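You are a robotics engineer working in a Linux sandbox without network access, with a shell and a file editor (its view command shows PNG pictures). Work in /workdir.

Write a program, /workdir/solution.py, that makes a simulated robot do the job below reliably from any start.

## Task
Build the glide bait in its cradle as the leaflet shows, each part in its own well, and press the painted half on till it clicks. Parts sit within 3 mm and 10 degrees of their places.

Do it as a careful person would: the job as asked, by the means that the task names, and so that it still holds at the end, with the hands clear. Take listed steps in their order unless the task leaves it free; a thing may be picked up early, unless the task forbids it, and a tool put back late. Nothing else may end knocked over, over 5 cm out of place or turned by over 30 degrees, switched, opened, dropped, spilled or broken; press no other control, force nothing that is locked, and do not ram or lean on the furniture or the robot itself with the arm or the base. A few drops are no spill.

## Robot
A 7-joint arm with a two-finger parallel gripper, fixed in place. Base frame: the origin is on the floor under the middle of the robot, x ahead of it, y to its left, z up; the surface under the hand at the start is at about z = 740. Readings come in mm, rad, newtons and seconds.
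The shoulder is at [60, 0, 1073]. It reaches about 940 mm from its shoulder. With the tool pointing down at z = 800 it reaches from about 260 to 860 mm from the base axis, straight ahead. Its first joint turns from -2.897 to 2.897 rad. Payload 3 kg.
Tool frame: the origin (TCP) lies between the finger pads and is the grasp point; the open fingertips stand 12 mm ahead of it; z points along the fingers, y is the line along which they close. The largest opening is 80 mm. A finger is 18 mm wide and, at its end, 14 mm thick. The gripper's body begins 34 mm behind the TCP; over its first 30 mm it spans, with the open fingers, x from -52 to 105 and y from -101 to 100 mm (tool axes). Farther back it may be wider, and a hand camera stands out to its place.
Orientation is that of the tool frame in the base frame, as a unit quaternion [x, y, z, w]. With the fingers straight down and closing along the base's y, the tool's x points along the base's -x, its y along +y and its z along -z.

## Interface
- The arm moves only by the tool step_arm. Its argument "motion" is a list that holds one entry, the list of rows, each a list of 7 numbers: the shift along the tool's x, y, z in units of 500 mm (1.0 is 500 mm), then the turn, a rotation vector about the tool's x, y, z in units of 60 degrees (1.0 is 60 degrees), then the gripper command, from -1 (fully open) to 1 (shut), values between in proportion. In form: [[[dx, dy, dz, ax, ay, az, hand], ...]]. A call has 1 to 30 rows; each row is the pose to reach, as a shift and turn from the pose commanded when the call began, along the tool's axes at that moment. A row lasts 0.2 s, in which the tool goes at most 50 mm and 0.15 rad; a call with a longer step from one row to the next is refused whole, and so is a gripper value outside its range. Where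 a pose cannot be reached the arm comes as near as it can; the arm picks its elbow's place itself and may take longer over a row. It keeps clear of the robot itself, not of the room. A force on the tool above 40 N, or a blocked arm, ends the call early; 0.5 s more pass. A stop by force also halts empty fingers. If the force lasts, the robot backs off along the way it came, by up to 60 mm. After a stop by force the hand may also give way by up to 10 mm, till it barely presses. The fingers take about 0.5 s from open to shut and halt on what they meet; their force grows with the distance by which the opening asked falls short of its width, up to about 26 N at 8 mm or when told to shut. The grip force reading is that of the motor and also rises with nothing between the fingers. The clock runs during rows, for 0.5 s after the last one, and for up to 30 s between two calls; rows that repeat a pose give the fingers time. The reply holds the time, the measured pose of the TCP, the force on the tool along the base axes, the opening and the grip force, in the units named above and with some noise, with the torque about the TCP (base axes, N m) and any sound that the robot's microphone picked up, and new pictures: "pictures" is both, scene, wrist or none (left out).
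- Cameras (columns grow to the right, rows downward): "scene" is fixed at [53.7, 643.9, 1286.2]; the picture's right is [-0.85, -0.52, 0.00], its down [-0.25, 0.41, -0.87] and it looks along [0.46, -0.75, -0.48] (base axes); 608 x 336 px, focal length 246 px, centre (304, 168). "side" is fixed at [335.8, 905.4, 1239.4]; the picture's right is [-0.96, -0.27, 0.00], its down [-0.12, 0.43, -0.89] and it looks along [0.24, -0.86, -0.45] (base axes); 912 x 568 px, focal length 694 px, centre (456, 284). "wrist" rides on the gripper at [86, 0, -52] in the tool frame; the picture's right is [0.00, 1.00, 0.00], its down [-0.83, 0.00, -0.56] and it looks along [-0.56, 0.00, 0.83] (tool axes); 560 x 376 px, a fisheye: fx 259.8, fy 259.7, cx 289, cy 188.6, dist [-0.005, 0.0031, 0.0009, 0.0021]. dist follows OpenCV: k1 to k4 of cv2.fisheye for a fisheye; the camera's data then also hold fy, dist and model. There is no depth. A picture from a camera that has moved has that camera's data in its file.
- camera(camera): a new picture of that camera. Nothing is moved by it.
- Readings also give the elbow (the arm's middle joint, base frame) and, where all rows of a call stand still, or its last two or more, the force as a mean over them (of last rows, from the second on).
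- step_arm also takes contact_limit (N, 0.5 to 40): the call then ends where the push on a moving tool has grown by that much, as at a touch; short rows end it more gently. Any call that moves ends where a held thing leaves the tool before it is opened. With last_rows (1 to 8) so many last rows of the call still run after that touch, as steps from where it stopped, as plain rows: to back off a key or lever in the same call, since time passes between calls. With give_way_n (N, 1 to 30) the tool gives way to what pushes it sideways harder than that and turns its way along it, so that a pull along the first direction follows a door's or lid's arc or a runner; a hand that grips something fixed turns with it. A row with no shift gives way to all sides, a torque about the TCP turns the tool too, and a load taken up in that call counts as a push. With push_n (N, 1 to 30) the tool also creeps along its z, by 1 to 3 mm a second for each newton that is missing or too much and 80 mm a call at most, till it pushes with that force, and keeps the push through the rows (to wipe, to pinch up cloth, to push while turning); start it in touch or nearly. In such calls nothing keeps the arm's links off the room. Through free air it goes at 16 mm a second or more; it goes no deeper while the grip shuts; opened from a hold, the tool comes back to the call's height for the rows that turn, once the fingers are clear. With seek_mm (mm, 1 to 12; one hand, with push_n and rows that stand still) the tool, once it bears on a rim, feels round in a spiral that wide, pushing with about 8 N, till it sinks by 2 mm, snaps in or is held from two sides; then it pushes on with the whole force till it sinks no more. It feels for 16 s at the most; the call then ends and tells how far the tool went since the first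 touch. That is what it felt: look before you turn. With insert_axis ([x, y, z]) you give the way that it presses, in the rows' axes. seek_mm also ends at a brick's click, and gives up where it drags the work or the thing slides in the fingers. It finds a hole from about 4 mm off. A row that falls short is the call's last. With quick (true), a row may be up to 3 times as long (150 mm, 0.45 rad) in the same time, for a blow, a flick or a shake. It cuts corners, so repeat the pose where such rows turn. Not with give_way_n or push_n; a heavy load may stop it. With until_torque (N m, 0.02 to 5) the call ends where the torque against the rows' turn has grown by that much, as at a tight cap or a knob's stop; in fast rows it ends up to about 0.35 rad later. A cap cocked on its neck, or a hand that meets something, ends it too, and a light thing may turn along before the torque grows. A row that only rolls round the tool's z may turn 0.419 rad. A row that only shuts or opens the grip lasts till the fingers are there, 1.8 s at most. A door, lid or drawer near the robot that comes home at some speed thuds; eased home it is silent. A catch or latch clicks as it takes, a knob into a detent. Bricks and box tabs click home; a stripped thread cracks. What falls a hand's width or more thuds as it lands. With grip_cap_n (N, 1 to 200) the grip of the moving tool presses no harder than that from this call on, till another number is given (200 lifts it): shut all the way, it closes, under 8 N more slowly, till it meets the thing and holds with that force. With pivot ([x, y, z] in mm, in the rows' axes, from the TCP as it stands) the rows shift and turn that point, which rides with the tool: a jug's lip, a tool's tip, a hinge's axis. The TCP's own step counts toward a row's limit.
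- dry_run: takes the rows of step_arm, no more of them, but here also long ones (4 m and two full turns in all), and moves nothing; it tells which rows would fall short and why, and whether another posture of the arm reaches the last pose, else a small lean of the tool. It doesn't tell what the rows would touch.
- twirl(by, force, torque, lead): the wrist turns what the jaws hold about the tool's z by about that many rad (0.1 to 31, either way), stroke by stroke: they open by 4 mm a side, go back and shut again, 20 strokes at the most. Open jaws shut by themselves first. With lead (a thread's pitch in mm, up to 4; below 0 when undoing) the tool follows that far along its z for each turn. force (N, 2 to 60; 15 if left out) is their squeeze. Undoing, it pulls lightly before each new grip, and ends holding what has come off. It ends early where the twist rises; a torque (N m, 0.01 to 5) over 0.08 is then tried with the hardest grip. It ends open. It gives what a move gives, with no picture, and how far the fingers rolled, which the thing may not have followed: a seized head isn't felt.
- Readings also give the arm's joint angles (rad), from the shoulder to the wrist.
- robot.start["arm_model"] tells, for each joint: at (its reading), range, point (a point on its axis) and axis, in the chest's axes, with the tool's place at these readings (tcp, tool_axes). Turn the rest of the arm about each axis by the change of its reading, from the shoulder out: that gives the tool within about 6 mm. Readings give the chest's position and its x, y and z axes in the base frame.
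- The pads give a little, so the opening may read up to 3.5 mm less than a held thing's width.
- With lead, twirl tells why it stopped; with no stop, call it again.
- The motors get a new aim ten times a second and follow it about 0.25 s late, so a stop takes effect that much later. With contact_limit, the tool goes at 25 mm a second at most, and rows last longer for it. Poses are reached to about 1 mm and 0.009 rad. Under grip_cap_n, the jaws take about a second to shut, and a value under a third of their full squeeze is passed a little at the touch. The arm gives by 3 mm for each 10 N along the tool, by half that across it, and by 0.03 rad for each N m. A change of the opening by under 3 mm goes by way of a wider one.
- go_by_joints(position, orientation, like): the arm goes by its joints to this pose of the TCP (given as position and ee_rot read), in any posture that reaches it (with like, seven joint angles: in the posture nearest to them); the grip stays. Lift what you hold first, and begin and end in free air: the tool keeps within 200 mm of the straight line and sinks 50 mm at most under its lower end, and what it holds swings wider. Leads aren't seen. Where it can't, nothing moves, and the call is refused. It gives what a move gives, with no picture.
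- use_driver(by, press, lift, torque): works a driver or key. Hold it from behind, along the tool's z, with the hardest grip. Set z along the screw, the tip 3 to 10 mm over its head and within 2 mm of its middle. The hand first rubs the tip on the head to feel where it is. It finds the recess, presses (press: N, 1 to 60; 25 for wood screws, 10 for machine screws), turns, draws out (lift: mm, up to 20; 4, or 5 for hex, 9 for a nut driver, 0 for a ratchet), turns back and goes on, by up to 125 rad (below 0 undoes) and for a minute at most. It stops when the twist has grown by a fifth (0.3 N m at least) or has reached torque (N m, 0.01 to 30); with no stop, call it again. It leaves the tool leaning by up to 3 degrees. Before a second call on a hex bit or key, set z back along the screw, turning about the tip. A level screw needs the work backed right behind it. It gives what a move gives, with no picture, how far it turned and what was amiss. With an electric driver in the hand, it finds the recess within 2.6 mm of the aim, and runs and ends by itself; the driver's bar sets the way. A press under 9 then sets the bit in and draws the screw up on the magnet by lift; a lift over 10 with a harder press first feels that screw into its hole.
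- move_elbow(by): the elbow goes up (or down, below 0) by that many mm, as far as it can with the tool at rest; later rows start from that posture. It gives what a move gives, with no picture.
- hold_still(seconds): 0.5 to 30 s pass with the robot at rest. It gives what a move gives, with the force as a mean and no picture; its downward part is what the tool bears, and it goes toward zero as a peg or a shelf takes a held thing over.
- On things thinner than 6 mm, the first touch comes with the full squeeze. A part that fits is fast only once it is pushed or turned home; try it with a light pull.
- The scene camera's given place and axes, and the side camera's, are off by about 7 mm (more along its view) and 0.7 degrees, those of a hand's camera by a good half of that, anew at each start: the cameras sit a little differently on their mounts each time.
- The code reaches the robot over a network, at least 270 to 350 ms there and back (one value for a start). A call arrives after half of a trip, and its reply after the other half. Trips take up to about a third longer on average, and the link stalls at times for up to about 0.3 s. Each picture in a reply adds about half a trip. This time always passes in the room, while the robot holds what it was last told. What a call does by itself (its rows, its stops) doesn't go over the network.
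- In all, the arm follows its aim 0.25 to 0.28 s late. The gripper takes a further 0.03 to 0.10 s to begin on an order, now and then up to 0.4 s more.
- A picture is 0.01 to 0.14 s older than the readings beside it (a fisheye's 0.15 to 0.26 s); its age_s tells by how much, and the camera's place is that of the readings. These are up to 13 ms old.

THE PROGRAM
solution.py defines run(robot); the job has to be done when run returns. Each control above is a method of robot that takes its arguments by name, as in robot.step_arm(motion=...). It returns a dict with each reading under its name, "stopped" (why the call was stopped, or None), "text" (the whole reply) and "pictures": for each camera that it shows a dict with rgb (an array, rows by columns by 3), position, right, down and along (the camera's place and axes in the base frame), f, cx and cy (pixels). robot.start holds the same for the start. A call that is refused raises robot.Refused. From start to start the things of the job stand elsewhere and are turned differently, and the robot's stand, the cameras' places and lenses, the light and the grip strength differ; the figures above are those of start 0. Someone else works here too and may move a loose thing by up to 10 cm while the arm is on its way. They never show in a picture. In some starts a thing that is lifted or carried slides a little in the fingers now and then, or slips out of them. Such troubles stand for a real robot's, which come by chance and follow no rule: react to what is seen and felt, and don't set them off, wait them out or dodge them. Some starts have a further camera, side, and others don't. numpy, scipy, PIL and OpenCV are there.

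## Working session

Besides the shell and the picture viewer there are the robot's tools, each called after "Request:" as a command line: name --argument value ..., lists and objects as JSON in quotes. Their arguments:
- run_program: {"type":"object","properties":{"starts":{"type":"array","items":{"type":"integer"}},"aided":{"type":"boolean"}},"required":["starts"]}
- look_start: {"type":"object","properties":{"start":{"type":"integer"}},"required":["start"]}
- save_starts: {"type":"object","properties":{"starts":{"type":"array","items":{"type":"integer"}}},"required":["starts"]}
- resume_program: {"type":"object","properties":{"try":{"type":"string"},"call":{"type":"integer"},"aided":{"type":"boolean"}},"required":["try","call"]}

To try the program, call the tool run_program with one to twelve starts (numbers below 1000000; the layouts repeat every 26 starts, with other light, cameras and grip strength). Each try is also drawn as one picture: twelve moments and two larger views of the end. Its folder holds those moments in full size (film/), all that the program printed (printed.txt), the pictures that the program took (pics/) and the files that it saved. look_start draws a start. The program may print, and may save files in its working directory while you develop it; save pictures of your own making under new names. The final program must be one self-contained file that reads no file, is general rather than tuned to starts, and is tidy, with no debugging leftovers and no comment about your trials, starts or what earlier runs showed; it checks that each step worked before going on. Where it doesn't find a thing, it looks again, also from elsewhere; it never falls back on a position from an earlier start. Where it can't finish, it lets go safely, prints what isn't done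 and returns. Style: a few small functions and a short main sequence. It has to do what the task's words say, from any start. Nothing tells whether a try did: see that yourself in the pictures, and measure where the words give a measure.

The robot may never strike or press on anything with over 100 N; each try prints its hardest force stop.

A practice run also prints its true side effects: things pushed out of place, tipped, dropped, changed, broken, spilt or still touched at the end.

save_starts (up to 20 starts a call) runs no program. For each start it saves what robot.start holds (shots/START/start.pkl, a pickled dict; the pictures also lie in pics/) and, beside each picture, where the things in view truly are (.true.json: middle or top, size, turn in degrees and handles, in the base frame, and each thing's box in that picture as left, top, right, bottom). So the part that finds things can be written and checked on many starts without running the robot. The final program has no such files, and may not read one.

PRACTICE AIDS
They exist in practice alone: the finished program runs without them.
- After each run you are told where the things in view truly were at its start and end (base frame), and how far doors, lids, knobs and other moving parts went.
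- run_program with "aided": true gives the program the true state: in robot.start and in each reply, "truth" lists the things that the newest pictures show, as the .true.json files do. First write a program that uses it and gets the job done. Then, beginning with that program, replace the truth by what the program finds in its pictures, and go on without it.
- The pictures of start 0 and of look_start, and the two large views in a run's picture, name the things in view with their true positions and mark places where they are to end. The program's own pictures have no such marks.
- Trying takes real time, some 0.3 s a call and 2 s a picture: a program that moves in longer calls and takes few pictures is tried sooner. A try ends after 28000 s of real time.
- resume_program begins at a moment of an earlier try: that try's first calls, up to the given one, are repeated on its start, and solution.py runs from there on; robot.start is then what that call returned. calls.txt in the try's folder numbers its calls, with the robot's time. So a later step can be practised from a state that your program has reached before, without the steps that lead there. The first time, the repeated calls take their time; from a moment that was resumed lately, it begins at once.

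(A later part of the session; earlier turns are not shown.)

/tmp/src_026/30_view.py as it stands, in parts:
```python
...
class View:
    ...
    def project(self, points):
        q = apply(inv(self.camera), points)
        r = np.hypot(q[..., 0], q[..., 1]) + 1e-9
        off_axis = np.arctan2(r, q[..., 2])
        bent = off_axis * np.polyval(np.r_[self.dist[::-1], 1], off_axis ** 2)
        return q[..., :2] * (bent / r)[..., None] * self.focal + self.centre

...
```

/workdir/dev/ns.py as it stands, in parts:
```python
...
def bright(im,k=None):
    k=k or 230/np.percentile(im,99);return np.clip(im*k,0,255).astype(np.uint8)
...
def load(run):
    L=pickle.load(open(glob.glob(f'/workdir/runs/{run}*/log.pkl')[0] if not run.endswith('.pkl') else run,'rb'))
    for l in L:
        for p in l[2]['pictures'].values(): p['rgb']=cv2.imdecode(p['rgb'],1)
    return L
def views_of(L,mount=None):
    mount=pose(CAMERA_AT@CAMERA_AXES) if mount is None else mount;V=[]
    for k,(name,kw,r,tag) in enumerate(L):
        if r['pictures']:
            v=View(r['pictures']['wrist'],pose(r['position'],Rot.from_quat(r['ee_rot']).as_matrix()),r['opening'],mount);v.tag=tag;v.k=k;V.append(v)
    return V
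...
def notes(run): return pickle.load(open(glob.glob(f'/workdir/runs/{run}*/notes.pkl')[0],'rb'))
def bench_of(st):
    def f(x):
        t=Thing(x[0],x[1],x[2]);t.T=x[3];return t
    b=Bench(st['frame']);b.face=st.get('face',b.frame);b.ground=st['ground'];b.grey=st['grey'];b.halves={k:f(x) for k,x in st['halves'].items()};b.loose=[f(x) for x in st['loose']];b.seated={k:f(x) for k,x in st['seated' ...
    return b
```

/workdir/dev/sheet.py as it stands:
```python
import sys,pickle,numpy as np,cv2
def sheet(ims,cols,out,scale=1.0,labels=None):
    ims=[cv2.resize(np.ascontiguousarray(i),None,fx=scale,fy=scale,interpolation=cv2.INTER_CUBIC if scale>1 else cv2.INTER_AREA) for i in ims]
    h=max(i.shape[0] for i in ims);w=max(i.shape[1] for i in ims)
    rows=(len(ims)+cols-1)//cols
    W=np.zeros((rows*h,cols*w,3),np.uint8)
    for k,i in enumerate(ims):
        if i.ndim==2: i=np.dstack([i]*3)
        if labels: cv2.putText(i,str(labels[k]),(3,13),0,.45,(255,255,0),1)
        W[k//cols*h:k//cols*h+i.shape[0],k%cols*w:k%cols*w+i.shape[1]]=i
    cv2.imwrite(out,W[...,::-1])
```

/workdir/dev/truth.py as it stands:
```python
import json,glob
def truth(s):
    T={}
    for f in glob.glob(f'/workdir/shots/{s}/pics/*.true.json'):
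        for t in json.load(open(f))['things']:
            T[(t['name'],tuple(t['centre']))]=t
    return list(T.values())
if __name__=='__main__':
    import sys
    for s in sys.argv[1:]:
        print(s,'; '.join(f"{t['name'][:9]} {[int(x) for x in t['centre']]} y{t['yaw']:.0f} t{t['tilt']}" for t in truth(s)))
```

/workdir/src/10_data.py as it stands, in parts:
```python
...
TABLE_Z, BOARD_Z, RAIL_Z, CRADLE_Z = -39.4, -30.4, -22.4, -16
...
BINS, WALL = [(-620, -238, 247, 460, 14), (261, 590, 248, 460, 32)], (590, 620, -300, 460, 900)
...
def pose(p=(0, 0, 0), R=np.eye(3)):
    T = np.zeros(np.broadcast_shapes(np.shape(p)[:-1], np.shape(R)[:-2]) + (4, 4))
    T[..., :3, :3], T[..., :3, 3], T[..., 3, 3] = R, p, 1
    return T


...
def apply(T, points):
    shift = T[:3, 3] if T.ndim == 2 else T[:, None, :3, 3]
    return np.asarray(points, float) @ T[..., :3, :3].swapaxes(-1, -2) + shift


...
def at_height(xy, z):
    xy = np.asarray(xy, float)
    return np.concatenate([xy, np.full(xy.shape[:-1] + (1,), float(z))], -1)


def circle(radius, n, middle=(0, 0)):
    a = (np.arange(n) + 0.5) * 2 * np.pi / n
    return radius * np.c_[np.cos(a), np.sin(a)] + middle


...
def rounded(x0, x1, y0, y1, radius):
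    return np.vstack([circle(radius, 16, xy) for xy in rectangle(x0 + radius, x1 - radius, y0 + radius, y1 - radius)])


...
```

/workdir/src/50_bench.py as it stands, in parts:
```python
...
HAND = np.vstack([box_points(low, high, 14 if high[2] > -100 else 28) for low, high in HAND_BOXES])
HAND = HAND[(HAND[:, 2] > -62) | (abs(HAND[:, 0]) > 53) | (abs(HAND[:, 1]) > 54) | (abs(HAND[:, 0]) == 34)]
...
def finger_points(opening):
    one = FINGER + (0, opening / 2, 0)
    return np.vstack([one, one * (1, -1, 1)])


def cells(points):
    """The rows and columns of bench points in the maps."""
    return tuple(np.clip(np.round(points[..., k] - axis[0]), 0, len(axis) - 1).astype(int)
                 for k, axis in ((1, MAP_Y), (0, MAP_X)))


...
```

Request:
run_program --starts '[79,80,87,88,89,90,96,100,101,102,103,117]'

```text
start 79: the program ran to its end; ended at 2844 s after 520 calls; force stops 0; side effects: none; picture: runs/030_start79/film.png
truly, at the start (base frame, mm): lower bait half middle [656.0, 253.0, 765.0], turned -90.0 degrees; grey lead weight middle [835.0, -34.0, 749.0], turned -154.0 degrees; grey lead weight middle [567.0, -67.0, 758.0], turned -174.0 degrees; grey lead weight middle [769.0, -164.0, 758.0], turned 18.0 degrees; grey lead weight middle [760.0, -31.0, 758.0], turned 44.0 degrees; brass rattle middle [512.0, -221.0, 749.0], turned 92.0 degrees; brass rattle middle [587.0, -31.0, 758.0], turned -118.0 degrees; brass rattle middle [543.0, -22.0, 758.0], turned -52.0 degrees; blue dowel middle [700.0, -92.0, 758.0], turned 51.0 degrees; blue dowel middle [582.0, -185.0, 749.0], turned -91.0 degrees; short hook hanger middle [661.0, -83.0, 754.0], turned 112.0 degrees; short hook hanger middle [666.0, -233.0, 749.0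], turned -79.0 degrees; long line tie middle [506.0, -170.0, 749.0], turned -104.0 degrees; green back fin middle [728.0, 395.0, 758.0], turned -14.0 degrees; yellow back fin middle [528.0, 614.0, 745.0], turned 74.0 degrees; red belly fin middle [648.0, 484.0, 758.0], turned -96.0 degrees
truly, at the end (base frame, mm): lower bait half middle [558.0, 199.0, 771.0], turned -90.0 degrees; grey lead weight middle [835.0, -34.0, 749.0], turned -154.0 degrees; grey lead weight middle [546.0, 280.0, 780.0], turned -95.0 degrees; grey lead weight middle [544.0, 220.0, 780.0], turned 105.0 degrees; grey lead weight middle [544.0, 240.0, 780.0], turned 146.0 degrees; brass rattle middle [512.0, -221.0, 749.0], turned 92.0 degrees; brass rattle middle [587.0, -31.0, 758.0], turned -118.0 degrees; brass rattle middle [543.0, -22.0, 758.0], turned -53.0 degrees; blue dowel middle [700.0, -92.0, 758.0], turned 51.0 degrees; blue dowel middle [582.0, -185.0, 749.0], turned -91.0 degrees; short hook hanger middle [661.0, -83.0, 754.0], turned 112.0 degrees; short hook hanger middle [589.0, -237.0, 745.0], turned -63.0 degrees; long line tie middle [506.0, -170.0, 749.0], turned -104.0 degrees; green back fin middle [728.0, 395.0, 758.0], turned -14.0 degrees; yellow back fin middle [528.0, 614.0, 745.0], turned 74.0 degrees; red belly fin middle [648.0, 484.0, 758.0], turned -96.0 degrees
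weight: the fingers met something on their way
weight: the fingers met something on their way
weight: the fingers met something on their way
weight: the fingers met something on their way
weight: the fingers met something on their way
e 1607, in fill_all
    fill(arm, bench, well)
    ~~~~^^^^^^^^^^^^^^^^^^
  File "solution.py", line 1590, in fill
    thing, views = find(arm, bench, well[0])
                   ~~~~^^^^^^^^^^^^^^^^^^^^^
  File "solution.py", line 1324, in find
    views = locate(arm, bench, thing)
  File "solution.py", line 1300, in locate
    views.append(look_from(arm, bench, tool))
                 ~~~~~~~~~^^^^^^^^^^^^^^^^^^
  File "solution.py", line 1201, in look_from
    travel(arm, bench, tool, rest=4, pictures="wrist", **options)
    ~~~~~~^^^^^^^^^^^^^^^^^^^^^^^^^^^^^^^^^^^^^^^^^^^^^^^^^^^^^^^
  File "solution.py", line 1193, in travel
    if arm.go(*route(bench, arm.aim, end, arm.reply["opening"], **carried), step=step, rest=rest, pictures=pictures):
       ~~~~~~^^^^^^^^^^^^^^^^^^^^^^^^^^^^^^^^^^^^^^^^^^^^^^^^^^^^^^^^^^^^^^^^^^^^^^^^^^^^^^^^^^^^^^^^^^^^^^^^^^^^^^^
  File "solution.py", line 690, in go
    arrived = self.move(*poses, rest=rest, **options)
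  File "solution.py", line 685, in move
    return self.send(steps, pictures=pictures, **options)
           ~~~~~~~~~^^^^^^^^^^^^^^^^^^^^^^^^^^^^^^^^^^^^^
  File "solution.py", line 666, in send
    self.reply = self.robot.step_arm(motion=[rows.tolist()], **options)
                 ~~~~~~~~~~~~~~~~~~~^^^^^^^^^^^^^^^^^^^^^^^^^^^^^^^^^^^
  File "solution.py", line 1813, in call
    if _tm.time() - s.t0 > _WALL: raise RuntimeError('wall cap')
                                  ^^^^^^^^^^^^^^^^^^^^^^^^^^^^^^
RuntimeError: wall cap

calls 520 pictures 436 cpu 1513 wall 4001 sim 2844.1

start 80: the program ran to its end; ended at 1599 s after 436 calls; force stops 0; side effects: none; picture: runs/030_start80/film.png
truly, at the start (base frame, mm): lower bait half middle [468.0, 537.0, 765.0], turned -45.0 degrees; grey lead weight middle [610.0, 214.0, 758.0], turned 4.0 degrees; grey lead weight middle [569.0, 374.0, 758.0], turned 103.0 degrees; grey lead weight middle [835.0, 286.0, 749.0], turned 144.0 degrees; grey lead weight middle [496.0, 307.0, 758.0], turned 74.0 degrees; brass rattle middle [691.0, 306.0, 758.0], turned 175.0 degrees; brass rattle middle [624.0, 241.0, 758.0], turned -174.0 degrees; brass rattle middle [743.0, 351.0, 758.0], turned 36.0 degrees; blue dowel middle [658.0, 328.0, 758.0], turned 89.0 degrees; blue dowel middle [708.0, 418.0, 758.0], turned -86.0 degrees; short hook hanger middle [704.0, 191.0, 749.0], turned 161.0 degrees; short hook hanger middle [709.0, 374.0, 754.0], turned -74.0 degrees; long line tie middle [763.0, 268.0, 744.0], turned 103.0 degrees; green back fin middle [300.0, 694.0, 754.0], turned -100.0 degrees; yellow back fin middle [148.0, 734.0, 754.0], turned 125.0 degrees; red belly fin middle [250.0, 728.0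, 758.0], turned 147.0 degrees
truly, at the end (base frame, mm): lower bait half middle [396.0, 464.0, 771.0], turned -46.0 degrees; grey lead weight middle [358.0, 484.0, 780.0], turned 55.0 degrees; grey lead weight middle [331.0, 514.0, 780.0], turned 59.0 degrees; grey lead weight middle [400.0, 441.0, 780.0], turned -127.0 degrees; grey lead weight middle [372.0, 469.0, 780.0], turned 109.0 degrees; brass rattle middle [358.0, 512.0, 780.0], turned -121.0 degrees; brass rattle middle [423.0, 436.0, 780.0], turned -101.0 degrees; brass rattle middle [400.0, 469.0, 780.0], turned 79.0 degrees; blue dowel middle [449.0, 406.0, 780.0], turned 119.0 degrees; blue dowel middle [327.0, 535.0, 780.0], turned -25.0 degrees; short hook hanger middle [333.0, 488.0, 780.0], turned -45.0 degrees; short hook hanger middle [375.0, 445.0, 780.0], turned -46.0 degrees; long line tie middle [300.0, 558.0, 780.0], turned -46.0 degrees; green back fin middle [397.0, 512.0, 779.0], turned -46.0 degrees; yellow back fin middle [439.0, 461.0, 779.0], turned -46.0 degrees; red belly fin middle [424.0, 398.0, 779.0], turned -45.0 degrees
tie: stopped in row 8: the held thing left the tool; the commanded pose is now the measured one
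Done: the glide bait is built and has clicked shut.
calls 436 pictures 229 cpu 558 wall 2464 sim 1598.9

start 87: the program ran to its end; ended at 1150 s after 383 calls; force stops 0; side effects: none; picture: runs/030_start87/film.png
truly, at the start (base frame, mm): lower bait half middle [468.0, 537.0, 765.0], turned -45.0 degrees; grey lead weight middle [762.0, 255.0, 749.0], turned -111.0 degrees; grey lead weight middle [750.0, 321.0, 758.0], turned 45.0 degrees; grey lead weight middle [759.0, 189.0, 749.0], turned -27.0 degrees; grey lead weight middle [660.0, 155.0, 749.0], turned 98.0 degrees; brass rattle middle [661.0, 456.0, 758.0], turned -142.0 degrees; brass rattle middle [670.0, 494.0, 758.0], turned 179.0 degrees; brass rattle middle [742.0, 421.0, 758.0], turned 131.0 degrees; blue dowel middle [779.0, 285.0, 749.0], turned -162.0 degrees; blue dowel middle [647.0, 377.0, 758.0], turned 106.0 degrees; short hook hanger middle [631.0, 319.0, 754.0], turned -137.0 degrees; short hook hanger middle [705.0, 378.0, 754.0], turned 140.0 degrees; long line tie middle [601.0, 173.0, 749.0], turned 113.0 degrees; green back fin middle [331.0, 744.0, 754.0], turned -179.0 degrees; yellow back fin middle [221.0, 640.0, 754.0], turned -59.0 degrees; red belly fin middle [186.0, 711.0, 754.0], turned -168.0 degrees
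truly, at the end (base frame, mm): lower bait half middle [395.0, 465.0, 771.0], turned -45.0 degrees; grey lead weight middle [371.0, 470.0, 780.0], turned 0.0 degrees; grey lead weight middle [330.0, 514.0, 780.0], turned 90.0 degrees; grey lead weight middle [399.0, 443.0, 780.0], turned 35.0 degrees; grey lead weight middle [356.0, 485.0, 780.0], turned 172.0 degrees; brass rattle middle [399.0, 470.0, 780.0], turned -60.0 degrees; brass rattle middle [422.0, 437.0, 780.0], turned -90.0 degrees; brass rattle middle [356.0, 513.0, 780.0], turned 148.0 degrees; blue dowel middle [326.0, 535.0, 780.0], turned -61.0 degrees; blue dowel middle [448.0, 407.0, 780.0], turned 150.0 degrees; short hook hanger middle [332.0, 489.0, 780.0], turned -45.0 degrees; short hook hanger middle [374.0, 445.0, 780.0], turned -45.0 degrees; long line tie middle [298.0, 559.0, 780.0], turned -45.0 degrees; green back fin middle [395.0, 514.0, 779.0], turned -44.0 degrees; yellow back fin middle [438.0, 462.0, 779.0], turned -45.0 degrees; red belly fin middle [423.0, 400.0, 779.0], turned -47.0 degrees
weight: it does not show between the fingers
Done: the glide bait is built and has clicked shut.
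calls 383 pictures 198 cpu 158 wall 1612 sim 1150.1

start 88: the program ran to its end; ended at 1074 s after 364 calls; force stops 0; side effects: none; picture: runs/030_start88/film.png
truly, at the start (base frame, mm): lower bait half middle [661.0, 149.0, 765.0], turned -90.0 degrees; grey lead weight middle [608.0, -130.0, 758.0], turned -124.0 degrees; grey lead weight middle [801.0, 18.0, 749.0], turned -8.0 degrees; grey lead weight middle [725.0, -308.0, 749.0], turned -179.0 degrees; grey lead weight middle [538.0, -219.0, 758.0], turned 112.0 degrees; brass rattle middle [592.0, -286.0, 749.0], turned -142.0 degrees; brass rattle middle [558.0, -171.0, 758.0], turned -138.0 degrees; brass rattle middle [605.0, -213.0, 758.0], turned 28.0 degrees; blue dowel middle [728.0, -255.0, 749.0], turned 28.0 degrees; blue dowel middle [737.0, -219.0, 758.0], turned 63.0 degrees; short hook hanger middle [651.0, -48.0, 754.0], turned -33.0 degrees; short hook hanger middle [491.0, -168.0, 746.0], turned -82.0 degrees; long line tie middle [680.0, -104.0, 758.0], turned 72.0 degrees; green back fin middle [728.0, 424.0, 754.0], turned -18.0 degrees; yellow back fin middle [621.0, 351.0, 754.0], turned 135.0 degrees; red belly fin middle [525.0, 348.0, 754.0], turned 33.0 degrees
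truly, at the end (base frame, mm): lower bait half middle [558.0, 150.0, 771.0], turned -90.0 degrees; grey lead weight middle [547.0, 231.0, 780.0], turned -97.0 degrees; grey lead weight middle [545.0, 171.0, 780.0], turned 88.0 degrees; grey lead weight middle [545.0, 131.0, 780.0], turned -105.0 degrees; grey lead weight middle [545.0, 191.0, 780.0], turned 162.0 degrees; brass rattle middle [565.0, 211.0, 780.0], turned -105.0 degrees; brass rattle middle [565.0, 151.0, 780.0], turned -46.0 degrees; brass rattle middle [557.0, 111.0, 780.0], turned 103.0 degrees; blue dowel middle [559.0, 248.0, 780.0], turned 74.0 degrees; blue dowel middle [555.0, 70.0, 780.0], turned 135.0 degrees; short hook hanger middle [530.0, 211.0, 780.0], turned -90.0 degrees; short hook hanger middle [530.0, 151.0, 780.0], turned 90.0 degrees; long line tie middle [556.0, 285.0, 780.0], turned -91.0 degrees; green back fin middle [593.0, 184.0, 779.0], turned -90.0 degrees; yellow back fin middle [586.0, 117.0, 779.0], turned -91.0 degrees; red belly fin middle [531.0, 84.0, 779.0], turned -92.0 degrees
weight: it does not show between the fingers
Done: the glide bait is built and has clicked shut.
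calls 364 pictures 182 cpu 154 wall 1564 sim 1073.6

start 89: the program ran to its end; ended at 1455 s after 461 calls; force stops 0; side effects: none; picture: runs/030_start89/film.png
truly, at the start (base frame, mm): lower bait half middle [503.0, 502.0, 765.0], turned -45.0 degrees; grey lead weight middle [731.0, 486.0, 746.0], turned -45.0 degrees; grey lead weight middle [666.0, 157.0, 758.0], turned -33.0 degrees; grey lead weight middle [694.0, 412.0, 758.0], turned -28.0 degrees; grey lead weight middle [739.0, 172.0, 749.0], turned 179.0 degrees; brass rattle middle [724.0, 424.0, 758.0], turned -179.0 degrees; brass rattle middle [632.0, 399.0, 758.0], turned 141.0 degrees; brass rattle middle [825.0, 123.0, 749.0], turned 103.0 degrees; blue dowel middle [859.0, 237.0, 749.0], turned -94.0 degrees; blue dowel middle [569.0, 226.0, 758.0], turned 137.0 degrees; short hook hanger middle [533.0, 247.0, 749.0], turned 65.0 degrees; short hook hanger middle [620.0, 316.0, 758.0], turned 76.0 degrees; long line tie middle [597.0, 261.0, 758.0], turned 113.0 degrees; green back fin middle [292.0, 821.0, 750.0], turned -165.0 degrees; yellow back fin middle [316.0, 623.0, 758.0], turned -66.0 degrees; red belly fin middle [382.0, 699.0, 758.0], turned 114.0 degrees
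truly, at the end (base frame, mm): lower bait half middle [430.0, 430.0, 771.0], turned -44.0 degrees; grey lead weight middle [391.0, 448.0, 780.0], turned 31.0 degrees; grey lead weight middle [364.0, 478.0, 780.0], turned 12.0 degrees; grey lead weight middle [435.0, 407.0, 780.0], turned -92.0 degrees; brass rattle middle [434.0, 435.0, 780.0], turned -89.0 degrees; brass rattle middle [457.0, 401.0, 780.0], turned -165.0 degrees; brass rattle middle [391.0, 476.0, 780.0], turned -98.0 degrees; blue dowel middle [360.0, 499.0, 780.0], turned -26.0 degrees; blue dowel middle [485.0, 372.0, 780.0], turned -154.0 degrees; short hook hanger middle [367.0, 452.0, 780.0], turned -44.0 degrees; short hook hanger middle [410.0, 410.0, 780.0], turned 136.0 degrees; long line tie middle [332.0, 522.0, 780.0], turned -45.0 degrees; green back fin middle [430.0, 478.0, 779.0], turned -45.0 degrees; yellow back fin middle [473.0, 427.0, 779.0], turned -45.0 degrees; red belly fin middle [459.0, 364.0, 779.0], turned -45.0 degrees; orange tail fin middle [529.0, 327.0, 780.0], turned -44.0 degrees
green fin: the arm fell short
Done: the glide bait is built and has clicked shut.
calls 461 pictures 243 cpu 285 wall 2066 sim 1455.2

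start 90: the program ran to its end; ended at 1366 s after 431 calls; force stops 0; side effects: none; picture: runs/030_start90/film.png
truly, at the start (base frame, mm): lower bait half middle [503.0, 502.0, 765.0], turned -45.0 degrees; grey lead weight middle [692.0, 182.0, 758.0], turned -44.0 degrees; grey lead weight middle [775.0, 443.0, 749.0], turned 125.0 degrees; grey lead weight middle [597.0, 283.0, 758.0], turned -110.0 degrees; grey lead weight middle [627.0, 375.0, 758.0], turned -146.0 degrees; brass rattle middle [798.0, 353.0, 758.0], turned 137.0 degrees; brass rattle middle [733.0, 198.0, 749.0], turned -105.0 degrees; brass rattle middle [694.0, 141.0, 746.0], turned -135.0 degrees; blue dowel middle [819.0, 199.0, 749.0], turned -137.0 degrees; blue dowel middle [589.0, 172.0, 749.0], turned 49.0 degrees; short hook hanger middle [700.0, 267.0, 754.0], turned -89.0 degrees; short hook hanger middle [760.0, 232.0, 750.0], turned 77.0 degrees; long line tie middle [730.0, 302.0, 758.0], turned -28.0 degrees; green back fin middle [236.0, 588.0, 754.0], turned 125.0 degrees; yellow back fin middle [161.0, 796.0, 745.0], turned -27.0 degrees; red belly fin middle [252.0, 726.0, 754.0], turned 18.0 degrees
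truly, at the end (base frame, mm): lower bait half middle [431.0, 430.0, 771.0], turned -45.0 degrees; grey lead weight middle [406.0, 435.0, 780.0], turned 30.0 degrees; grey lead weight middle [435.0, 407.0, 780.0], turned 150.0 degrees; grey lead weight middle [392.0, 449.0, 780.0], turned -90.0 degrees; grey lead weight middle [366.0, 479.0, 780.0], turned -121.0 degrees; brass rattle middle [392.0, 478.0, 780.0], turned 137.0 degrees; brass rattle middle [458.0, 402.0, 780.0], turned -30.0 degrees; brass rattle middle [434.0, 435.0, 780.0], turned 60.0 degrees; blue dowel middle [361.0, 501.0, 780.0], turned -61.0 degrees; blue dowel middle [485.0, 372.0, 780.0], turned 90.0 degrees; short hook hanger middle [367.0, 453.0, 780.0], turned -45.0 degrees; short hook hanger middle [410.0, 411.0, 780.0], turned -45.0 degrees; long line tie middle [334.0, 524.0, 780.0], turned -45.0 degrees; green back fin middle [431.0, 478.0, 779.0], turned -45.0 degrees; yellow back fin middle [474.0, 427.0, 779.0], turned -45.0 degrees; red belly fin middle [459.0, 365.0, 779.0], turned -46.0 degrees
weight: it does not show between the fingers
Done: the glide bait is built and has clicked shut.
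calls 431 pictures 212 cpu 299 wall 1976 sim 1365.3

start 96: the program ran to its end; ended at 1224 s after 391 calls; force stops 0; side effects: none; picture: runs/030_start96/film.png
truly, at the start (base frame, mm): lower bait half middle [661.0, 49.0, 765.0], turned -90.0 degrees; grey lead weight middle [650.0, -270.0, 758.0], turned 16.0 degrees; grey lead weight middle [762.0, -218.0, 758.0], turned 7.0 degrees; grey lead weight middle [682.0, -246.0, 758.0], turned -120.0 degrees; grey lead weight middle [642.0, -363.0, 749.0], turned 93.0 degrees; brass rattle middle [597.0, -317.0, 758.0], turned -148.0 degrees; brass rattle middle [529.0, -202.0, 758.0], turned 117.0 degrees; brass rattle middle [773.0, -258.0, 758.0], turned 125.0 degrees; blue dowel middle [734.0, -409.0, 749.0], turned 8.0 degrees; blue dowel middle [760.0, -350.0, 749.0], turned 73.0 degrees; short hook hanger middle [563.0, -143.0, 754.0], turned 133.0 degrees; short hook hanger middle [778.0, -142.0, 754.0], turned -112.0 degrees; long line tie middle [721.0, -363.0, 749.0], turned 125.0 degrees; green back fin middle [543.0, 340.0, 754.0], turned 142.0 degrees; yellow back fin middle [655.0, 482.0, 745.0], turned 81.0 degrees; red belly fin middle [748.0, 227.0, 754.0], turned 36.0 degrees
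truly, at the end (base frame, mm): lower bait half middle [558.0, 50.0, 771.0], turned -90.0 degrees; grey lead weight middle [545.0, 130.0, 780.0], turned 47.0 degrees; grey lead weight middle [543.0, 71.0, 780.0], turned 104.0 degrees; grey lead weight middle [543.0, 91.0, 780.0], turned -65.0 degrees; grey lead weight middle [545.0, 30.0, 780.0], turned 165.0 degrees; brass rattle middle [557.0, 10.0, 780.0], turned -65.0 degrees; brass rattle middle [563.0, 111.0, 780.0], turned -178.0 degrees; brass rattle middle [564.0, 51.0, 780.0], turned 123.0 degrees; blue dowel middle [555.0, -30.0, 780.0], turned 75.0 degrees; blue dowel middle [557.0, 148.0, 780.0], turned 134.0 degrees; short hook hanger middle [529.0, 110.0, 780.0], turned -89.0 degrees; short hook hanger middle [529.0, 50.0, 780.0], turned -90.0 degrees; long line tie middle [554.0, 184.0, 780.0], turned -90.0 degrees; green back fin middle [591.0, 84.0, 779.0], turned -90.0 degrees; yellow back fin middle [586.0, 17.0, 779.0], turned -89.0 degrees; red belly fin middle [532.0, -17.0, 779.0], turned -90.0 degrees
dowel: it does not show between the fingers
Done: the glide bait is built and has clicked shut.
calls 391 pictures 205 cpu 200 wall 1721 sim 1223.6

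start 100: the program ran to its end; ended at 1427 s after 440 calls; force stops 0; side effects: none; picture: runs/030_start100/film.png
truly, at the start (base frame, mm): lower bait half middle [661.0, 49.0, 765.0], turned -90.0 degrees; grey lead weight middle [775.0, -156.0, 758.0], turned 77.0 degrees; grey lead weight middle [683.0, -163.0, 758.0], turned -70.0 degrees; grey lead weight middle [731.0, -184.0, 758.0], turned -43.0 degrees; grey lead weight middle [787.0, -299.0, 758.0], turned -90.0 degrees; brass rattle middle [604.0, -379.0, 749.0], turned 55.0 degrees; brass rattle middle [574.0, -170.0, 758.0], turned -144.0 degrees; brass rattle middle [778.0, -331.0, 749.0], turned 85.0 degrees; blue dowel middle [720.0, -374.0, 749.0], turned -82.0 degrees; blue dowel middle [574.0, -294.0, 758.0], turned 58.0 degrees; short hook hanger middle [494.0, -237.0, 752.0], turned 90.0 degrees; short hook hanger middle [526.0, -403.0, 749.0], turned 11.0 degrees; long line tie middle [734.0, -319.0, 758.0], turned 92.0 degrees; green back fin middle [531.0, 329.0, 754.0], turned 89.0 degrees; yellow back fin middle [632.0, 294.0, 754.0], turned 151.0 degrees; red belly fin middle [510.0, 268.0, 750.0], turned -131.0 degrees
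truly, at the end (base frame, mm): lower bait half middle [559.0, 50.0, 771.0], turned -90.0 degrees; grey lead weight middle [545.0, 71.0, 780.0], turned 176.0 degrees; grey lead weight middle [547.0, 130.0, 780.0], turned -45.0 degrees; grey lead weight middle [545.0, 91.0, 780.0], turned 15.0 degrees; grey lead weight middle [545.0, 31.0, 780.0], turned -53.0 degrees; brass rattle middle [565.0, 50.0, 780.0], turned 166.0 degrees; brass rattle middle [558.0, 11.0, 780.0], turned -104.0 degrees; brass rattle middle [565.0, 110.0, 780.0], turned 84.0 degrees; blue dowel middle [559.0, 148.0, 780.0], turned -41.0 degrees; blue dowel middle [555.0, -30.0, 780.0], turned 15.0 degrees; short hook hanger middle [530.0, 51.0, 780.0], turned 90.0 degrees; short hook hanger middle [531.0, 111.0, 780.0], turned -90.0 degrees; long line tie middle [556.0, 185.0, 780.0], turned -90.0 degrees; green back fin middle [593.0, 83.0, 779.0], turned -90.0 degrees; yellow back fin middle [587.0, 17.0, 779.0], turned -90.0 degrees; red belly fin middle [532.0, -17.0, 779.0], turned -90.0 degrees
dowel: the fingers did not close on it as planned
Done: the glide bait is built and has clicked shut.
calls 440 pictures 238 cpu 441 wall 2308 sim 1426.6

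start 101: the program ran to its end; ended at 1357 s after 415 calls; force stops 0; side effects: none; picture: runs/030_start101/film.png
truly, at the start (base frame, mm): lower bait half middle [433.0, 573.0, 765.0], turned -45.0 degrees; grey lead weight middle [568.0, 326.0, 758.0], turned -102.0 degrees; grey lead weight middle [574.0, 447.0, 758.0], turned -55.0 degrees; grey lead weight middle [605.0, 346.0, 758.0], turned 128.0 degrees; grey lead weight middle [558.0, 203.0, 746.0], turned -45.0 degrees; brass rattle middle [685.0, 268.0, 749.0], turned 172.0 degrees; brass rattle middle [763.0, 284.0, 749.0], turned 58.0 degrees; brass rattle middle [663.0, 494.0, 758.0], turned 131.0 degrees; blue dowel middle [663.0, 392.0, 758.0], turned -91.0 degrees; blue dowel middle [569.0, 276.0, 758.0], turned -102.0 degrees; short hook hanger middle [755.0, 359.0, 749.0], turned 170.0 degrees; short hook hanger middle [655.0, 347.0, 754.0], turned -33.0 degrees; long line tie middle [501.0, 282.0, 750.0], turned -109.0 degrees; green back fin middle [215.0, 834.0, 754.0], turned 171.0 degrees; yellow back fin middle [119.0, 823.0, 745.0], turned 12.0 degrees; red belly fin middle [330.0, 760.0, 758.0], turned 144.0 degrees
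truly, at the end (base frame, mm): lower bait half middle [359.0, 501.0, 771.0], turned -45.0 degrees; grey lead weight middle [321.0, 520.0, 780.0], turned -150.0 degrees; grey lead weight middle [295.0, 550.0, 780.0], turned -38.0 degrees; grey lead weight middle [335.0, 506.0, 780.0], turned -109.0 degrees; grey lead weight middle [363.0, 478.0, 780.0], turned 61.0 degrees; brass rattle middle [386.0, 472.0, 780.0], turned -121.0 degrees; brass rattle middle [321.0, 549.0, 780.0], turned 130.0 degrees; brass rattle middle [363.0, 506.0, 780.0], turned -106.0 degrees; blue dowel middle [414.0, 442.0, 780.0], turned -60.0 degrees; blue dowel middle [290.0, 571.0, 780.0], turned -60.0 degrees; short hook hanger middle [338.0, 481.0, 780.0], turned -45.0 degrees; short hook hanger middle [296.0, 524.0, 780.0], turned -46.0 degrees; long line tie middle [263.0, 595.0, 780.0], turned -45.0 degrees; green back fin middle [360.0, 548.0, 779.0], turned -45.0 degrees; yellow back fin middle [402.0, 497.0, 779.0], turned -45.0 degrees; red belly fin middle [387.0, 435.0, 779.0], turned -46.0 degrees
weight: it does not show between the fingers
Done: the glide bait is built and has clicked shut.
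calls 415 pictures 231 cpu 314 wall 2045 sim 1356.7

start 102: the program ran to its end; ended at 1077 s after 364 calls; force stops 0; side effects: none; picture: runs/030_start102/film.png
truly, at the start (base frame, mm): lower bait half middle [397.0, 608.0, 765.0], turned -45.0 degrees; grey lead weight middle [566.0, 279.0, 758.0], turned -25.0 degrees; grey lead weight middle [628.0, 287.0, 746.0], turned -135.0 degrees; grey lead weight middle [433.0, 380.0, 758.0], turned -167.0 degrees; grey lead weight middle [564.0, 383.0, 758.0], turned 88.0 degrees; brass rattle middle [681.0, 560.0, 749.0], turned 166.0 degrees; brass rattle middle [513.0, 376.0, 758.0], turned -138.0 degrees; brass rattle middle [483.0, 370.0, 758.0], turned -28.0 degrees; blue dowel middle [499.0, 419.0, 758.0], turned -33.0 degrees; blue dowel middle [716.0, 264.0, 749.0], turned -132.0 degrees; short hook hanger middle [518.0, 325.0, 754.0], turned -43.0 degrees; short hook hanger middle [591.0, 218.0, 749.0], turned -124.0 degrees; long line tie middle [662.0, 499.0, 758.0], turned 97.0 degrees; green back fin middle [144.0, 644.0, 750.0], turned 140.0 degrees; yellow back fin middle [240.0, 732.0, 754.0], turned -144.0 degrees; red belly fin middle [189.0, 816.0, 754.0], turned -119.0 degrees
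truly, at the end (base frame, mm): lower bait half middle [324.0, 536.0, 771.0], turned -45.0 degrees; grey lead weight middle [286.0, 555.0, 780.0], turned 8.0 degrees; grey lead weight middle [329.0, 513.0, 780.0], turned -95.0 degrees; grey lead weight middle [300.0, 541.0, 780.0], turned -121.0 degrees; grey lead weight middle [259.0, 585.0, 780.0], turned 119.0 degrees; brass rattle middle [286.0, 583.0, 780.0], turned 0.0 degrees; brass rattle middle [328.0, 541.0, 780.0], turned -31.0 degrees; brass rattle middle [351.0, 507.0, 780.0], turned 0.0 degrees; blue dowel middle [378.0, 477.0, 780.0], turned 60.0 degrees; blue dowel middle [255.0, 606.0, 780.0], turned -62.0 degrees; short hook hanger middle [261.0, 559.0, 780.0], turned -46.0 degrees; short hook hanger middle [303.0, 516.0, 780.0], turned -46.0 degrees; long line tie middle [228.0, 630.0, 780.0], turned -46.0 degrees; green back fin middle [325.0, 584.0, 779.0], turned -45.0 degrees; yellow back fin middle [367.0, 533.0, 779.0], turned -45.0 degrees; red belly fin middle [353.0, 470.0, 779.0], turned -45.0 degrees
Done: the glide bait is built and has clicked shut.
calls 364 pictures 177 cpu 150 wall 1522 sim 1077.1

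start 103: the program ran to its end; ended at 1546 s after 461 calls; force stops 0; side effects: none; picture: runs/030_start103/film.png
truly, at the start (base frame, mm): lower bait half middle [661.0, 149.0, 765.0], turned -90.0 degrees; grey lead weight middle [772.0, -127.0, 758.0], turned 19.0 degrees; grey lead weight middle [565.0, -253.0, 749.0], turned 53.0 degrees; grey lead weight middle [551.0, -235.0, 746.0], turned -175.0 degrees; grey lead weight middle [607.0, -95.0, 758.0], turned 61.0 degrees; brass rattle middle [784.0, -51.0, 758.0], turned 159.0 degrees; brass rattle middle [542.0, -52.0, 758.0], turned -119.0 degrees; blue dowel middle [498.0, -50.0, 749.0], turned 164.0 degrees; short hook hanger middle [724.0, -36.0, 754.0], turned 64.0 degrees; short hook hanger middle [500.0, -171.0, 749.0], turned 151.0 degrees; long line tie middle [677.0, -102.0, 758.0], turned 169.0 degrees; green back fin middle [736.0, 561.0, 745.0], turned -88.0 degrees; yellow back fin middle [555.0, 377.0, 754.0], turned 59.0 degrees; red belly fin middle [654.0, 411.0, 754.0], turned 95.0 degrees; orange tail fin middle [626.0, 500.0, 753.0], turned 55.0 degrees; upper bait half middle [753.0, 149.0, 765.0], turned -90.0 degrees
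truly, at the end (base frame, mm): lower bait half middle [559.0, 150.0, 771.0], turned -90.0 degrees; grey lead weight middle [547.0, 230.0, 780.0], turned 97.0 degrees; grey lead weight middle [545.0, 190.0, 780.0], turned 110.0 degrees; grey lead weight middle [546.0, 130.0, 780.0], turned -145.0 degrees; brass rattle middle [565.0, 150.0, 780.0], turned 165.0 degrees; brass rattle middle [558.0, 110.0, 780.0], turned -63.0 degrees; blue dowel middle [559.0, 248.0, 780.0], turned -125.0 degrees; short hook hanger middle [530.0, 210.0, 780.0], turned -90.0 degrees; short hook hanger middle [530.0, 150.0, 780.0], turned -90.0 degrees; long line tie middle [556.0, 284.0, 780.0], turned -90.0 degrees; green back fin middle [593.0, 183.0, 779.0], turned -90.0 degrees; yellow back fin middle [587.0, 117.0, 779.0], turned -90.0 degrees; red belly fin middle [533.0, 82.0, 779.0], turned -89.0 degrees; orange tail fin middle [555.0, 7.0, 780.0], turned -90.0 degrees; upper bait half middle [559.0, 150.0, 787.0], turned -90.0 degrees; bait cradle middle [555.0, 149.0, 763.0], turned -90.0 degrees
Done: the glide bait is built and has clicked shut.
calls 461 pictures 254 cpu 388 wall 2338 sim 1545.4

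start 117: the program ran to its end; ended at 1189 s after 387 calls; force stops 0; side effects: none; picture: runs/030_start117/film.png
truly, at the start (base frame, mm): lower bait half middle [661.0, -1.0, 765.0], turned -90.0 degrees; grey lead weight middle [617.0, -449.0, 749.0], turned -18.0 degrees; grey lead weight middle [600.0, -232.0, 758.0], turned 11.0 degrees; grey lead weight middle [774.0, -177.0, 758.0], turned -44.0 degrees; grey lead weight middle [727.0, -419.0, 749.0], turned -2.0 degrees; brass rattle middle [723.0, -456.0, 749.0], turned 99.0 degrees; brass rattle middle [515.0, -363.0, 758.0], turned -85.0 degrees; brass rattle middle [638.0, -393.0, 749.0], turned -177.0 degrees; blue dowel middle [693.0, -176.0, 758.0], turned 125.0 degrees; blue dowel middle [683.0, -436.0, 749.0], turned 63.0 degrees; short hook hanger middle [536.0, -209.0, 754.0], turned -51.0 degrees; short hook hanger middle [498.0, -215.0, 749.0], turned 8.0 degrees; long line tie middle [493.0, -328.0, 751.0], turned -2.0 degrees; green back fin middle [697.0, 175.0, 754.0], turned -173.0 degrees; yellow back fin middle [545.0, 215.0, 754.0], turned 8.0 degrees; red belly fin middle [683.0, 234.0, 754.0], turned 180.0 degrees
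truly, at the end (base frame, mm): lower bait half middle [558.0, -2.0, 771.0], turned -89.0 degrees; grey lead weight middle [545.0, -21.0, 780.0], turned 46.0 degrees; grey lead weight middle [545.0, 79.0, 780.0], turned 76.0 degrees; grey lead weight middle [544.0, 38.0, 780.0], turned 46.0 degrees; grey lead weight middle [544.0, 19.0, 780.0], turned 67.0 degrees; brass rattle middle [564.0, 59.0, 780.0], turned 76.0 degrees; brass rattle middle [564.0, -1.0, 780.0], turned -44.0 degrees; brass rattle middle [558.0, -41.0, 780.0], turned -149.0 degrees; blue dowel middle [557.0, 97.0, 780.0], turned 165.0 degrees; blue dowel middle [556.0, -81.0, 780.0], turned 166.0 degrees; short hook hanger middle [529.0, 58.0, 780.0], turned -89.0 degrees; short hook hanger middle [529.0, -1.0, 780.0], turned -89.0 degrees; long line tie middle [553.0, 133.0, 780.0], turned -89.0 degrees; green back fin middle [591.0, 32.0, 779.0], turned -91.0 degrees; yellow back fin middle [587.0, -34.0, 779.0], turned -90.0 degrees; red belly fin middle [532.0, -69.0, 779.0], turned -90.0 degrees
rattle: it does not show between the fingers
Done: the glide bait is built and has clicked shut.
calls 387 pictures 185 cpu 200 wall 1699 sim 1189.1
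```

```bash
cd /workdir; cp -r src /tmp/src_030; python3 dev/brief.py 030_start79:0:260 | cut -c1-200 | grep -vE "^[0-9]+ 0\.[012][0-9] " | head -70
```

```text
== /workdir/runs/030_start79/notes.txt

9 t38 located lower half [-39.9 82.8 -5.7] [0.11 -0.08 -0.26] (0.98 0.21)
15 t68 located cradle [14.8 -14.7 -0.8] [-1.4 -0.2 0.1] (0.98 0.56)
17 t73 half hover [0.08 0.04 -0.01] -0.06 (0.96 1683.87) w56.50 L1.1
28 t102 located lower half [0.31 0.57 0.94] [0.14 0.01 -0.12] (0.99 0.27)
34 t130 located painted half [-3.5 194.6 -22.4] [-0. -0. -0.26] (0.75 0.36 0.87 0.55 0.51 0.55 0.63 0.45 0.79 0.53 0.45 0.42)
55 stock
57 0.66 weight [265.9 7.4 -20.9] u[0. 0. 1.] 0.82 |insert 0.41 12 20 lean 0 0 hov0.91 w10.40 L0.3 S0.8/.71
70 0.63 weight [229.6 200.3 -20.3] u[-0. -0. 1.] 0.75 |insert 0.44 12 20 lean 0 0 hov0.89 w10.60 L1.1 S0.9/.75
84 0.56 weight [362.7 209.3 -20.5] u[0. -0. 1.] 0.69 |insert 0.70 12 20 lean 0 0 hov0.80 w10.60 L0.6 S0.7/.75
98 0.51 dowel [290.7 140.2 -20.5] u[-0. -0. 1.] 0.89
100 0.49 hanger [285.2 92.8 -20.7] u[-0.01 0.4 0.92] 0.80
102 0.44 weight [232.7 275.1 -29.4] u[-0. 0. 1.] 0.73
102 t344 give 8 14.06
102 t344 give 16 6.77 |insert 10.77 12 20 lean 35 35 hov0.82 app!-1.,0.2,13.9
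105 t365 TROUBLE weight the fingers met something on their way [228.7 259.5 -4.9]
109 0.44 weight [232.7 275.1 -29.7] u[0. -0.01 1.] 0.74
111 0.34 hanger [430.4 115.1 -29.7] u[0. 0.01 1.] 0.66
113 0.44 weight [232.8 275.2 -29.1] u[0. 0. 1.] 0.72
113 t395 give 8 16.22
113 t395 give 16 7.83 |park 11.83 12 20 lean 40 40 hov0.89 app!-1.2,0.4,7.6
116 t416 TROUBLE weight the fingers met something on their way [230.8 261.2 -13.6]
120 0.44 weight [232.7 275.1 -29.2] u[-0.01 -0.01 1.] 0.68
148 stock
150 0.51 dowel [290.6 140.5 -20.6] u[-0.01 -0. 1.] 0.89
152 0.46 hanger [285.4 93. -20.6] u[-0.01 0.4 0.92] 0.71
154 0.34 hanger [430.2 115.4 -29.9] u[-0.02 -0.01 1.] 0.72
159 0.53 weight [232.5 275. -29.9] u[0. 0.01 1.] 0.74
159 t636 give 8 12.01 |park 14.01 12 20 lean 35 35 hov0.78 app!-1.2,0.2,10.2
162 t655 TROUBLE weight the fingers met something on their way [227.2 260.2 -12.3]
166 0.53 weight [232.8 274.9 -29.4] u[-0.02 0.01 1.] 0.78
186 stock
188 0.52 dowel [290.7 140.4 -20.7] u[-0. -0. 1.] 0.90
190 0.46 hanger [285.3 92.9 -20.4] u[-0. 0.39 0.92] 0.73
192 0.30 hanger [431.8 37.7 -29.9] u[-0.01 0.39 0.92] 0.76
199 0.55 weight [232.7 275.1 -29.5] u[-0. -0. 1.] 0.76
199 t787 give 8 17.07 |park 19.07 12 20 lean 45 45 hov0.90 app!-1.6,-0.3,3.
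202 t806 TROUBLE weight the fingers met something on their way [230.8 264.8 -16.9]
206 0.55 weight [232.6 275.1 -29.4] u[0. 0.01 1.] 0.74
226 stock
228 0.52 dowel [290.9 140.4 -20.6] u[-0. -0.01 1.] 0.86
230 0.45 hanger [285.2 93. -20.8] u[0. 0.4 0.92] 0.76
```

View /workdir/runs/030_start79/film.png

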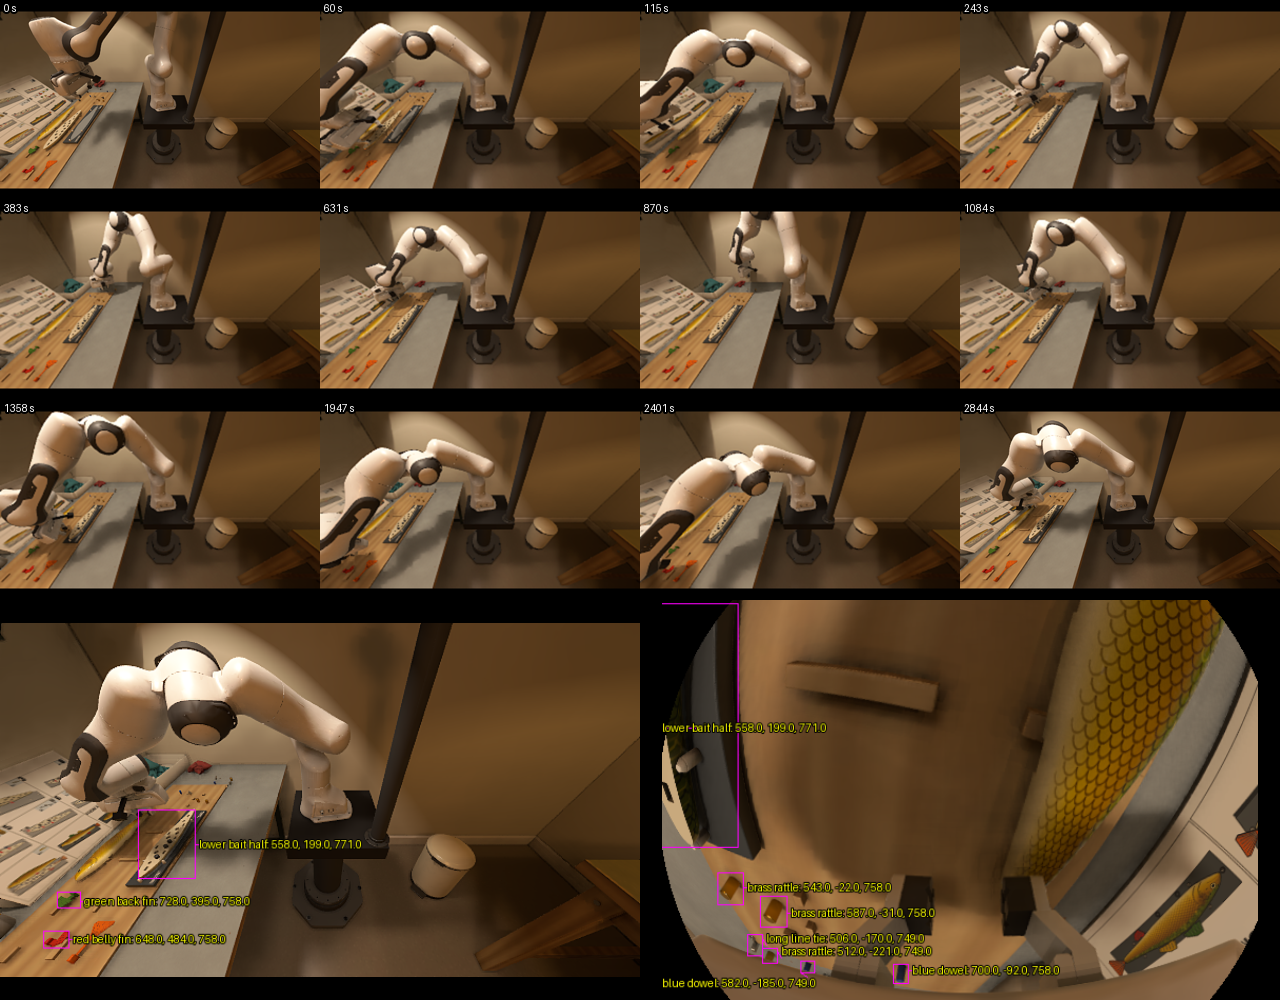

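```bash
cd /workdir; python3 dev/brief.py 021_start27 | grep -E "\[23[0-9.]+ 2[67][0-9.]+ " | cut -c1-200; grep -h " give " runs/0[23]*/notes.txt | wc -l; grep " give " runs/0[23]*/notes.txt | cut -d: -f1 | uniq -c; cat > /tmp/w.py <<'E'
exec(open('/workdir/dev/ns.py').read())
N,S=notes('030_start79');st=S[3];b=bench_of(st);L=load('030_start79');V=views_of(L,st['mount'])
for k in (105,116,162,202):
    r=L[k][2];T=inv(b.frame)@pose(r['position'],Rot.from_quat(r['ee_rot']).as_matrix())
    print(k,r['stopped'][:200],np.array(r['ft_force'])@b.frame[:3,:3],np.array(r['wrist_torque'])@b.frame[:3,:3]);print(T[:3].round(2))
    P=apply(T,HAND);g=P[:,2]-b.ground[cells(P)];o=np.argsort(g)[:3];print('hand',g[o],P[o].round().tolist(),HAND[o].round().tolist())
    P=apply(T,finger_points(20));g=P[:,2]-b.ground[cells(P)];o=np.argsort(g)[:1];print('fing',g[o],P[o])
W=[v for v in V if v.k in(101,102,104,115)]
ims=[]
for v in W:
    im=bright(v.rgb).copy()
    for z,c in((32,(0,255,0)),(TABLE_Z,(0,0,255))):
        R=rounded(*BINS[1][:4],20);h=cv2.convexHull(np.float32(R))[:,0];pts=np.vstack([np.linspace(a,c_,20) for a,c_ in zip(h,np.roll(h,-1,0))])
        for q in v.project(apply(b.frame,at_height(pts,z))): cv2.circle(im,tuple(int(a) for a in q),1,c,-1)
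    ims.append(im)
cv2.imwrite('/tmp/a.png',np.vstack([np.hstack(ims[:2]),np.hstack(ims[2:])])[...,::-1])
E
python3 /tmp/w.py
```

```text
151 0.35 weight [234.5 274.3 -29.9] u[-0.03 -0.01 1.] 0.72
158 0.35 weight [234.1 274.3 -30.1] u[0. -0. 1.] 0.72
160 0.35 weight [234.3 274.3 -29.8] u[0.01 0. 1.] 0.74
167 0.35 weight [234.4 274.5 -29.3] u[-0.01 -0.01 1.] 0.65
169 0.35 weight [234.6 274.3 -29.7] u[-0.02 0. 1.] 0.67
208 0.63 rattle [230.1 26.6 -21.] u[-0.01 -0. 1.] 0.85 |insert 0.41 12 20 lean 0 0 hov0.89 w10.60 ih(-2. .>.4) L-0.1 S0.4/.77
76
      3 runs/021_start27/notes.txt
     15 runs/022_start27/notes.txt
     18 runs/022_start30/notes.txt
     16 runs/022_start32/notes.txt
      1 runs/024_start24/notes.txt
      7 runs/026_start64/notes.txt
      2 runs/026_start73/notes.txt
      2 runs/030_start102/notes.txt
      3 runs/030_start103/notes.txt
      7 runs/030_start79/notes.txt
      1 runs/030_start89/notes.txt
      1 runs/030_start90/notes.txt
105 stopped in row 5: the force on the tool changed by as much as was asked; the commanded pose now lies on the row's line, as far along as the tool got [ 0.8  0.6 -0.3] [ 0.   -0.02  0.  ]
[[  0.18   0.97   0.13 228.69]
 [  0.8   -0.23   0.56 259.45]
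 [  0.58   0.    -0.82  -4.91]]
hand [ 4.86 32.17 32.22] [[274.0, 249.0, 37.0], [174.0, 202.0, 2.0], [187.0, 199.0, 2.0]] [[24.0, 47.0, -34.0], [-52.0, -40.0, -45.0], [-52.0, -27.0, -45.0]]
fing [-0.25] [[208.59 278.99  -9.95]]
116 stopped in row 7: the force on the tool changed by as much as was asked; the commanded pose now lies on the row's line, as far along as the tool got [0.6 0.6 1.2] [0.01 0.04 0.02]
[[  0.09   0.99   0.08 230.79]
 [  0.76  -0.12   0.64 261.15]
 [  0.64   0.    -0.77 -13.61]]
hand [-4.11 -4.11 -4.1 ] [[277.0, 252.0, 28.0], [291.0, 250.0, 28.0], [304.0, 249.0, 28.0]] [[24.0, 47.0, -34.0], [24.0, 61.0, -34.0], [24.0, 74.0, -34.0]]
fing [-7.65] [[208.76 278.8  -17.35]]
162 stopped in row 7: the force on the tool changed by as much as was asked; the commanded pose now lies on the row's line, as far along as the tool got [-1.2  0.2  0.9] [-0.03  0.02  0.02]
[[  0.26   0.95   0.19 227.19]
 [  0.78  -0.32   0.54 260.15]
 [  0.57   0.    -0.82 -12.31]]
hand [ 7.99 16.82 20.94] [[132.0, 293.0, 29.0], [144.0, 289.0, 29.0], [128.0, 284.0, 22.0]] [[24.0, -101.0, -34.0], [24.0, -88.0, -34.0], [12.0, -101.0, -34.0]]
fing [-14.3] [[209.15 281.59 -17.4 ]]
202 stopped in row 7: the force on the tool changed by as much as was asked; the commanded pose now lies on the row's line, as far along as the tool got [ 1.  -0.4  0.8] [0.06 0.04 0.01]
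[[  0.15   0.98   0.15 230.79]
 [  0.69  -0.21   0.69 264.75]
 [  0.71  -0.    -0.71 -16.91]]
hand [-8.02  8.53  8.57] [[276.0, 248.0, 24.0], [256.0, 189.0, -22.0], [243.0, 192.0, -22.0]] [[24.0, 47.0, -34.0], [-52.0, 40.0, -45.0], [-52.0, 27.0, -45.0]]
fing [-22.77] [[210.47 284.57 -19.27]]
```

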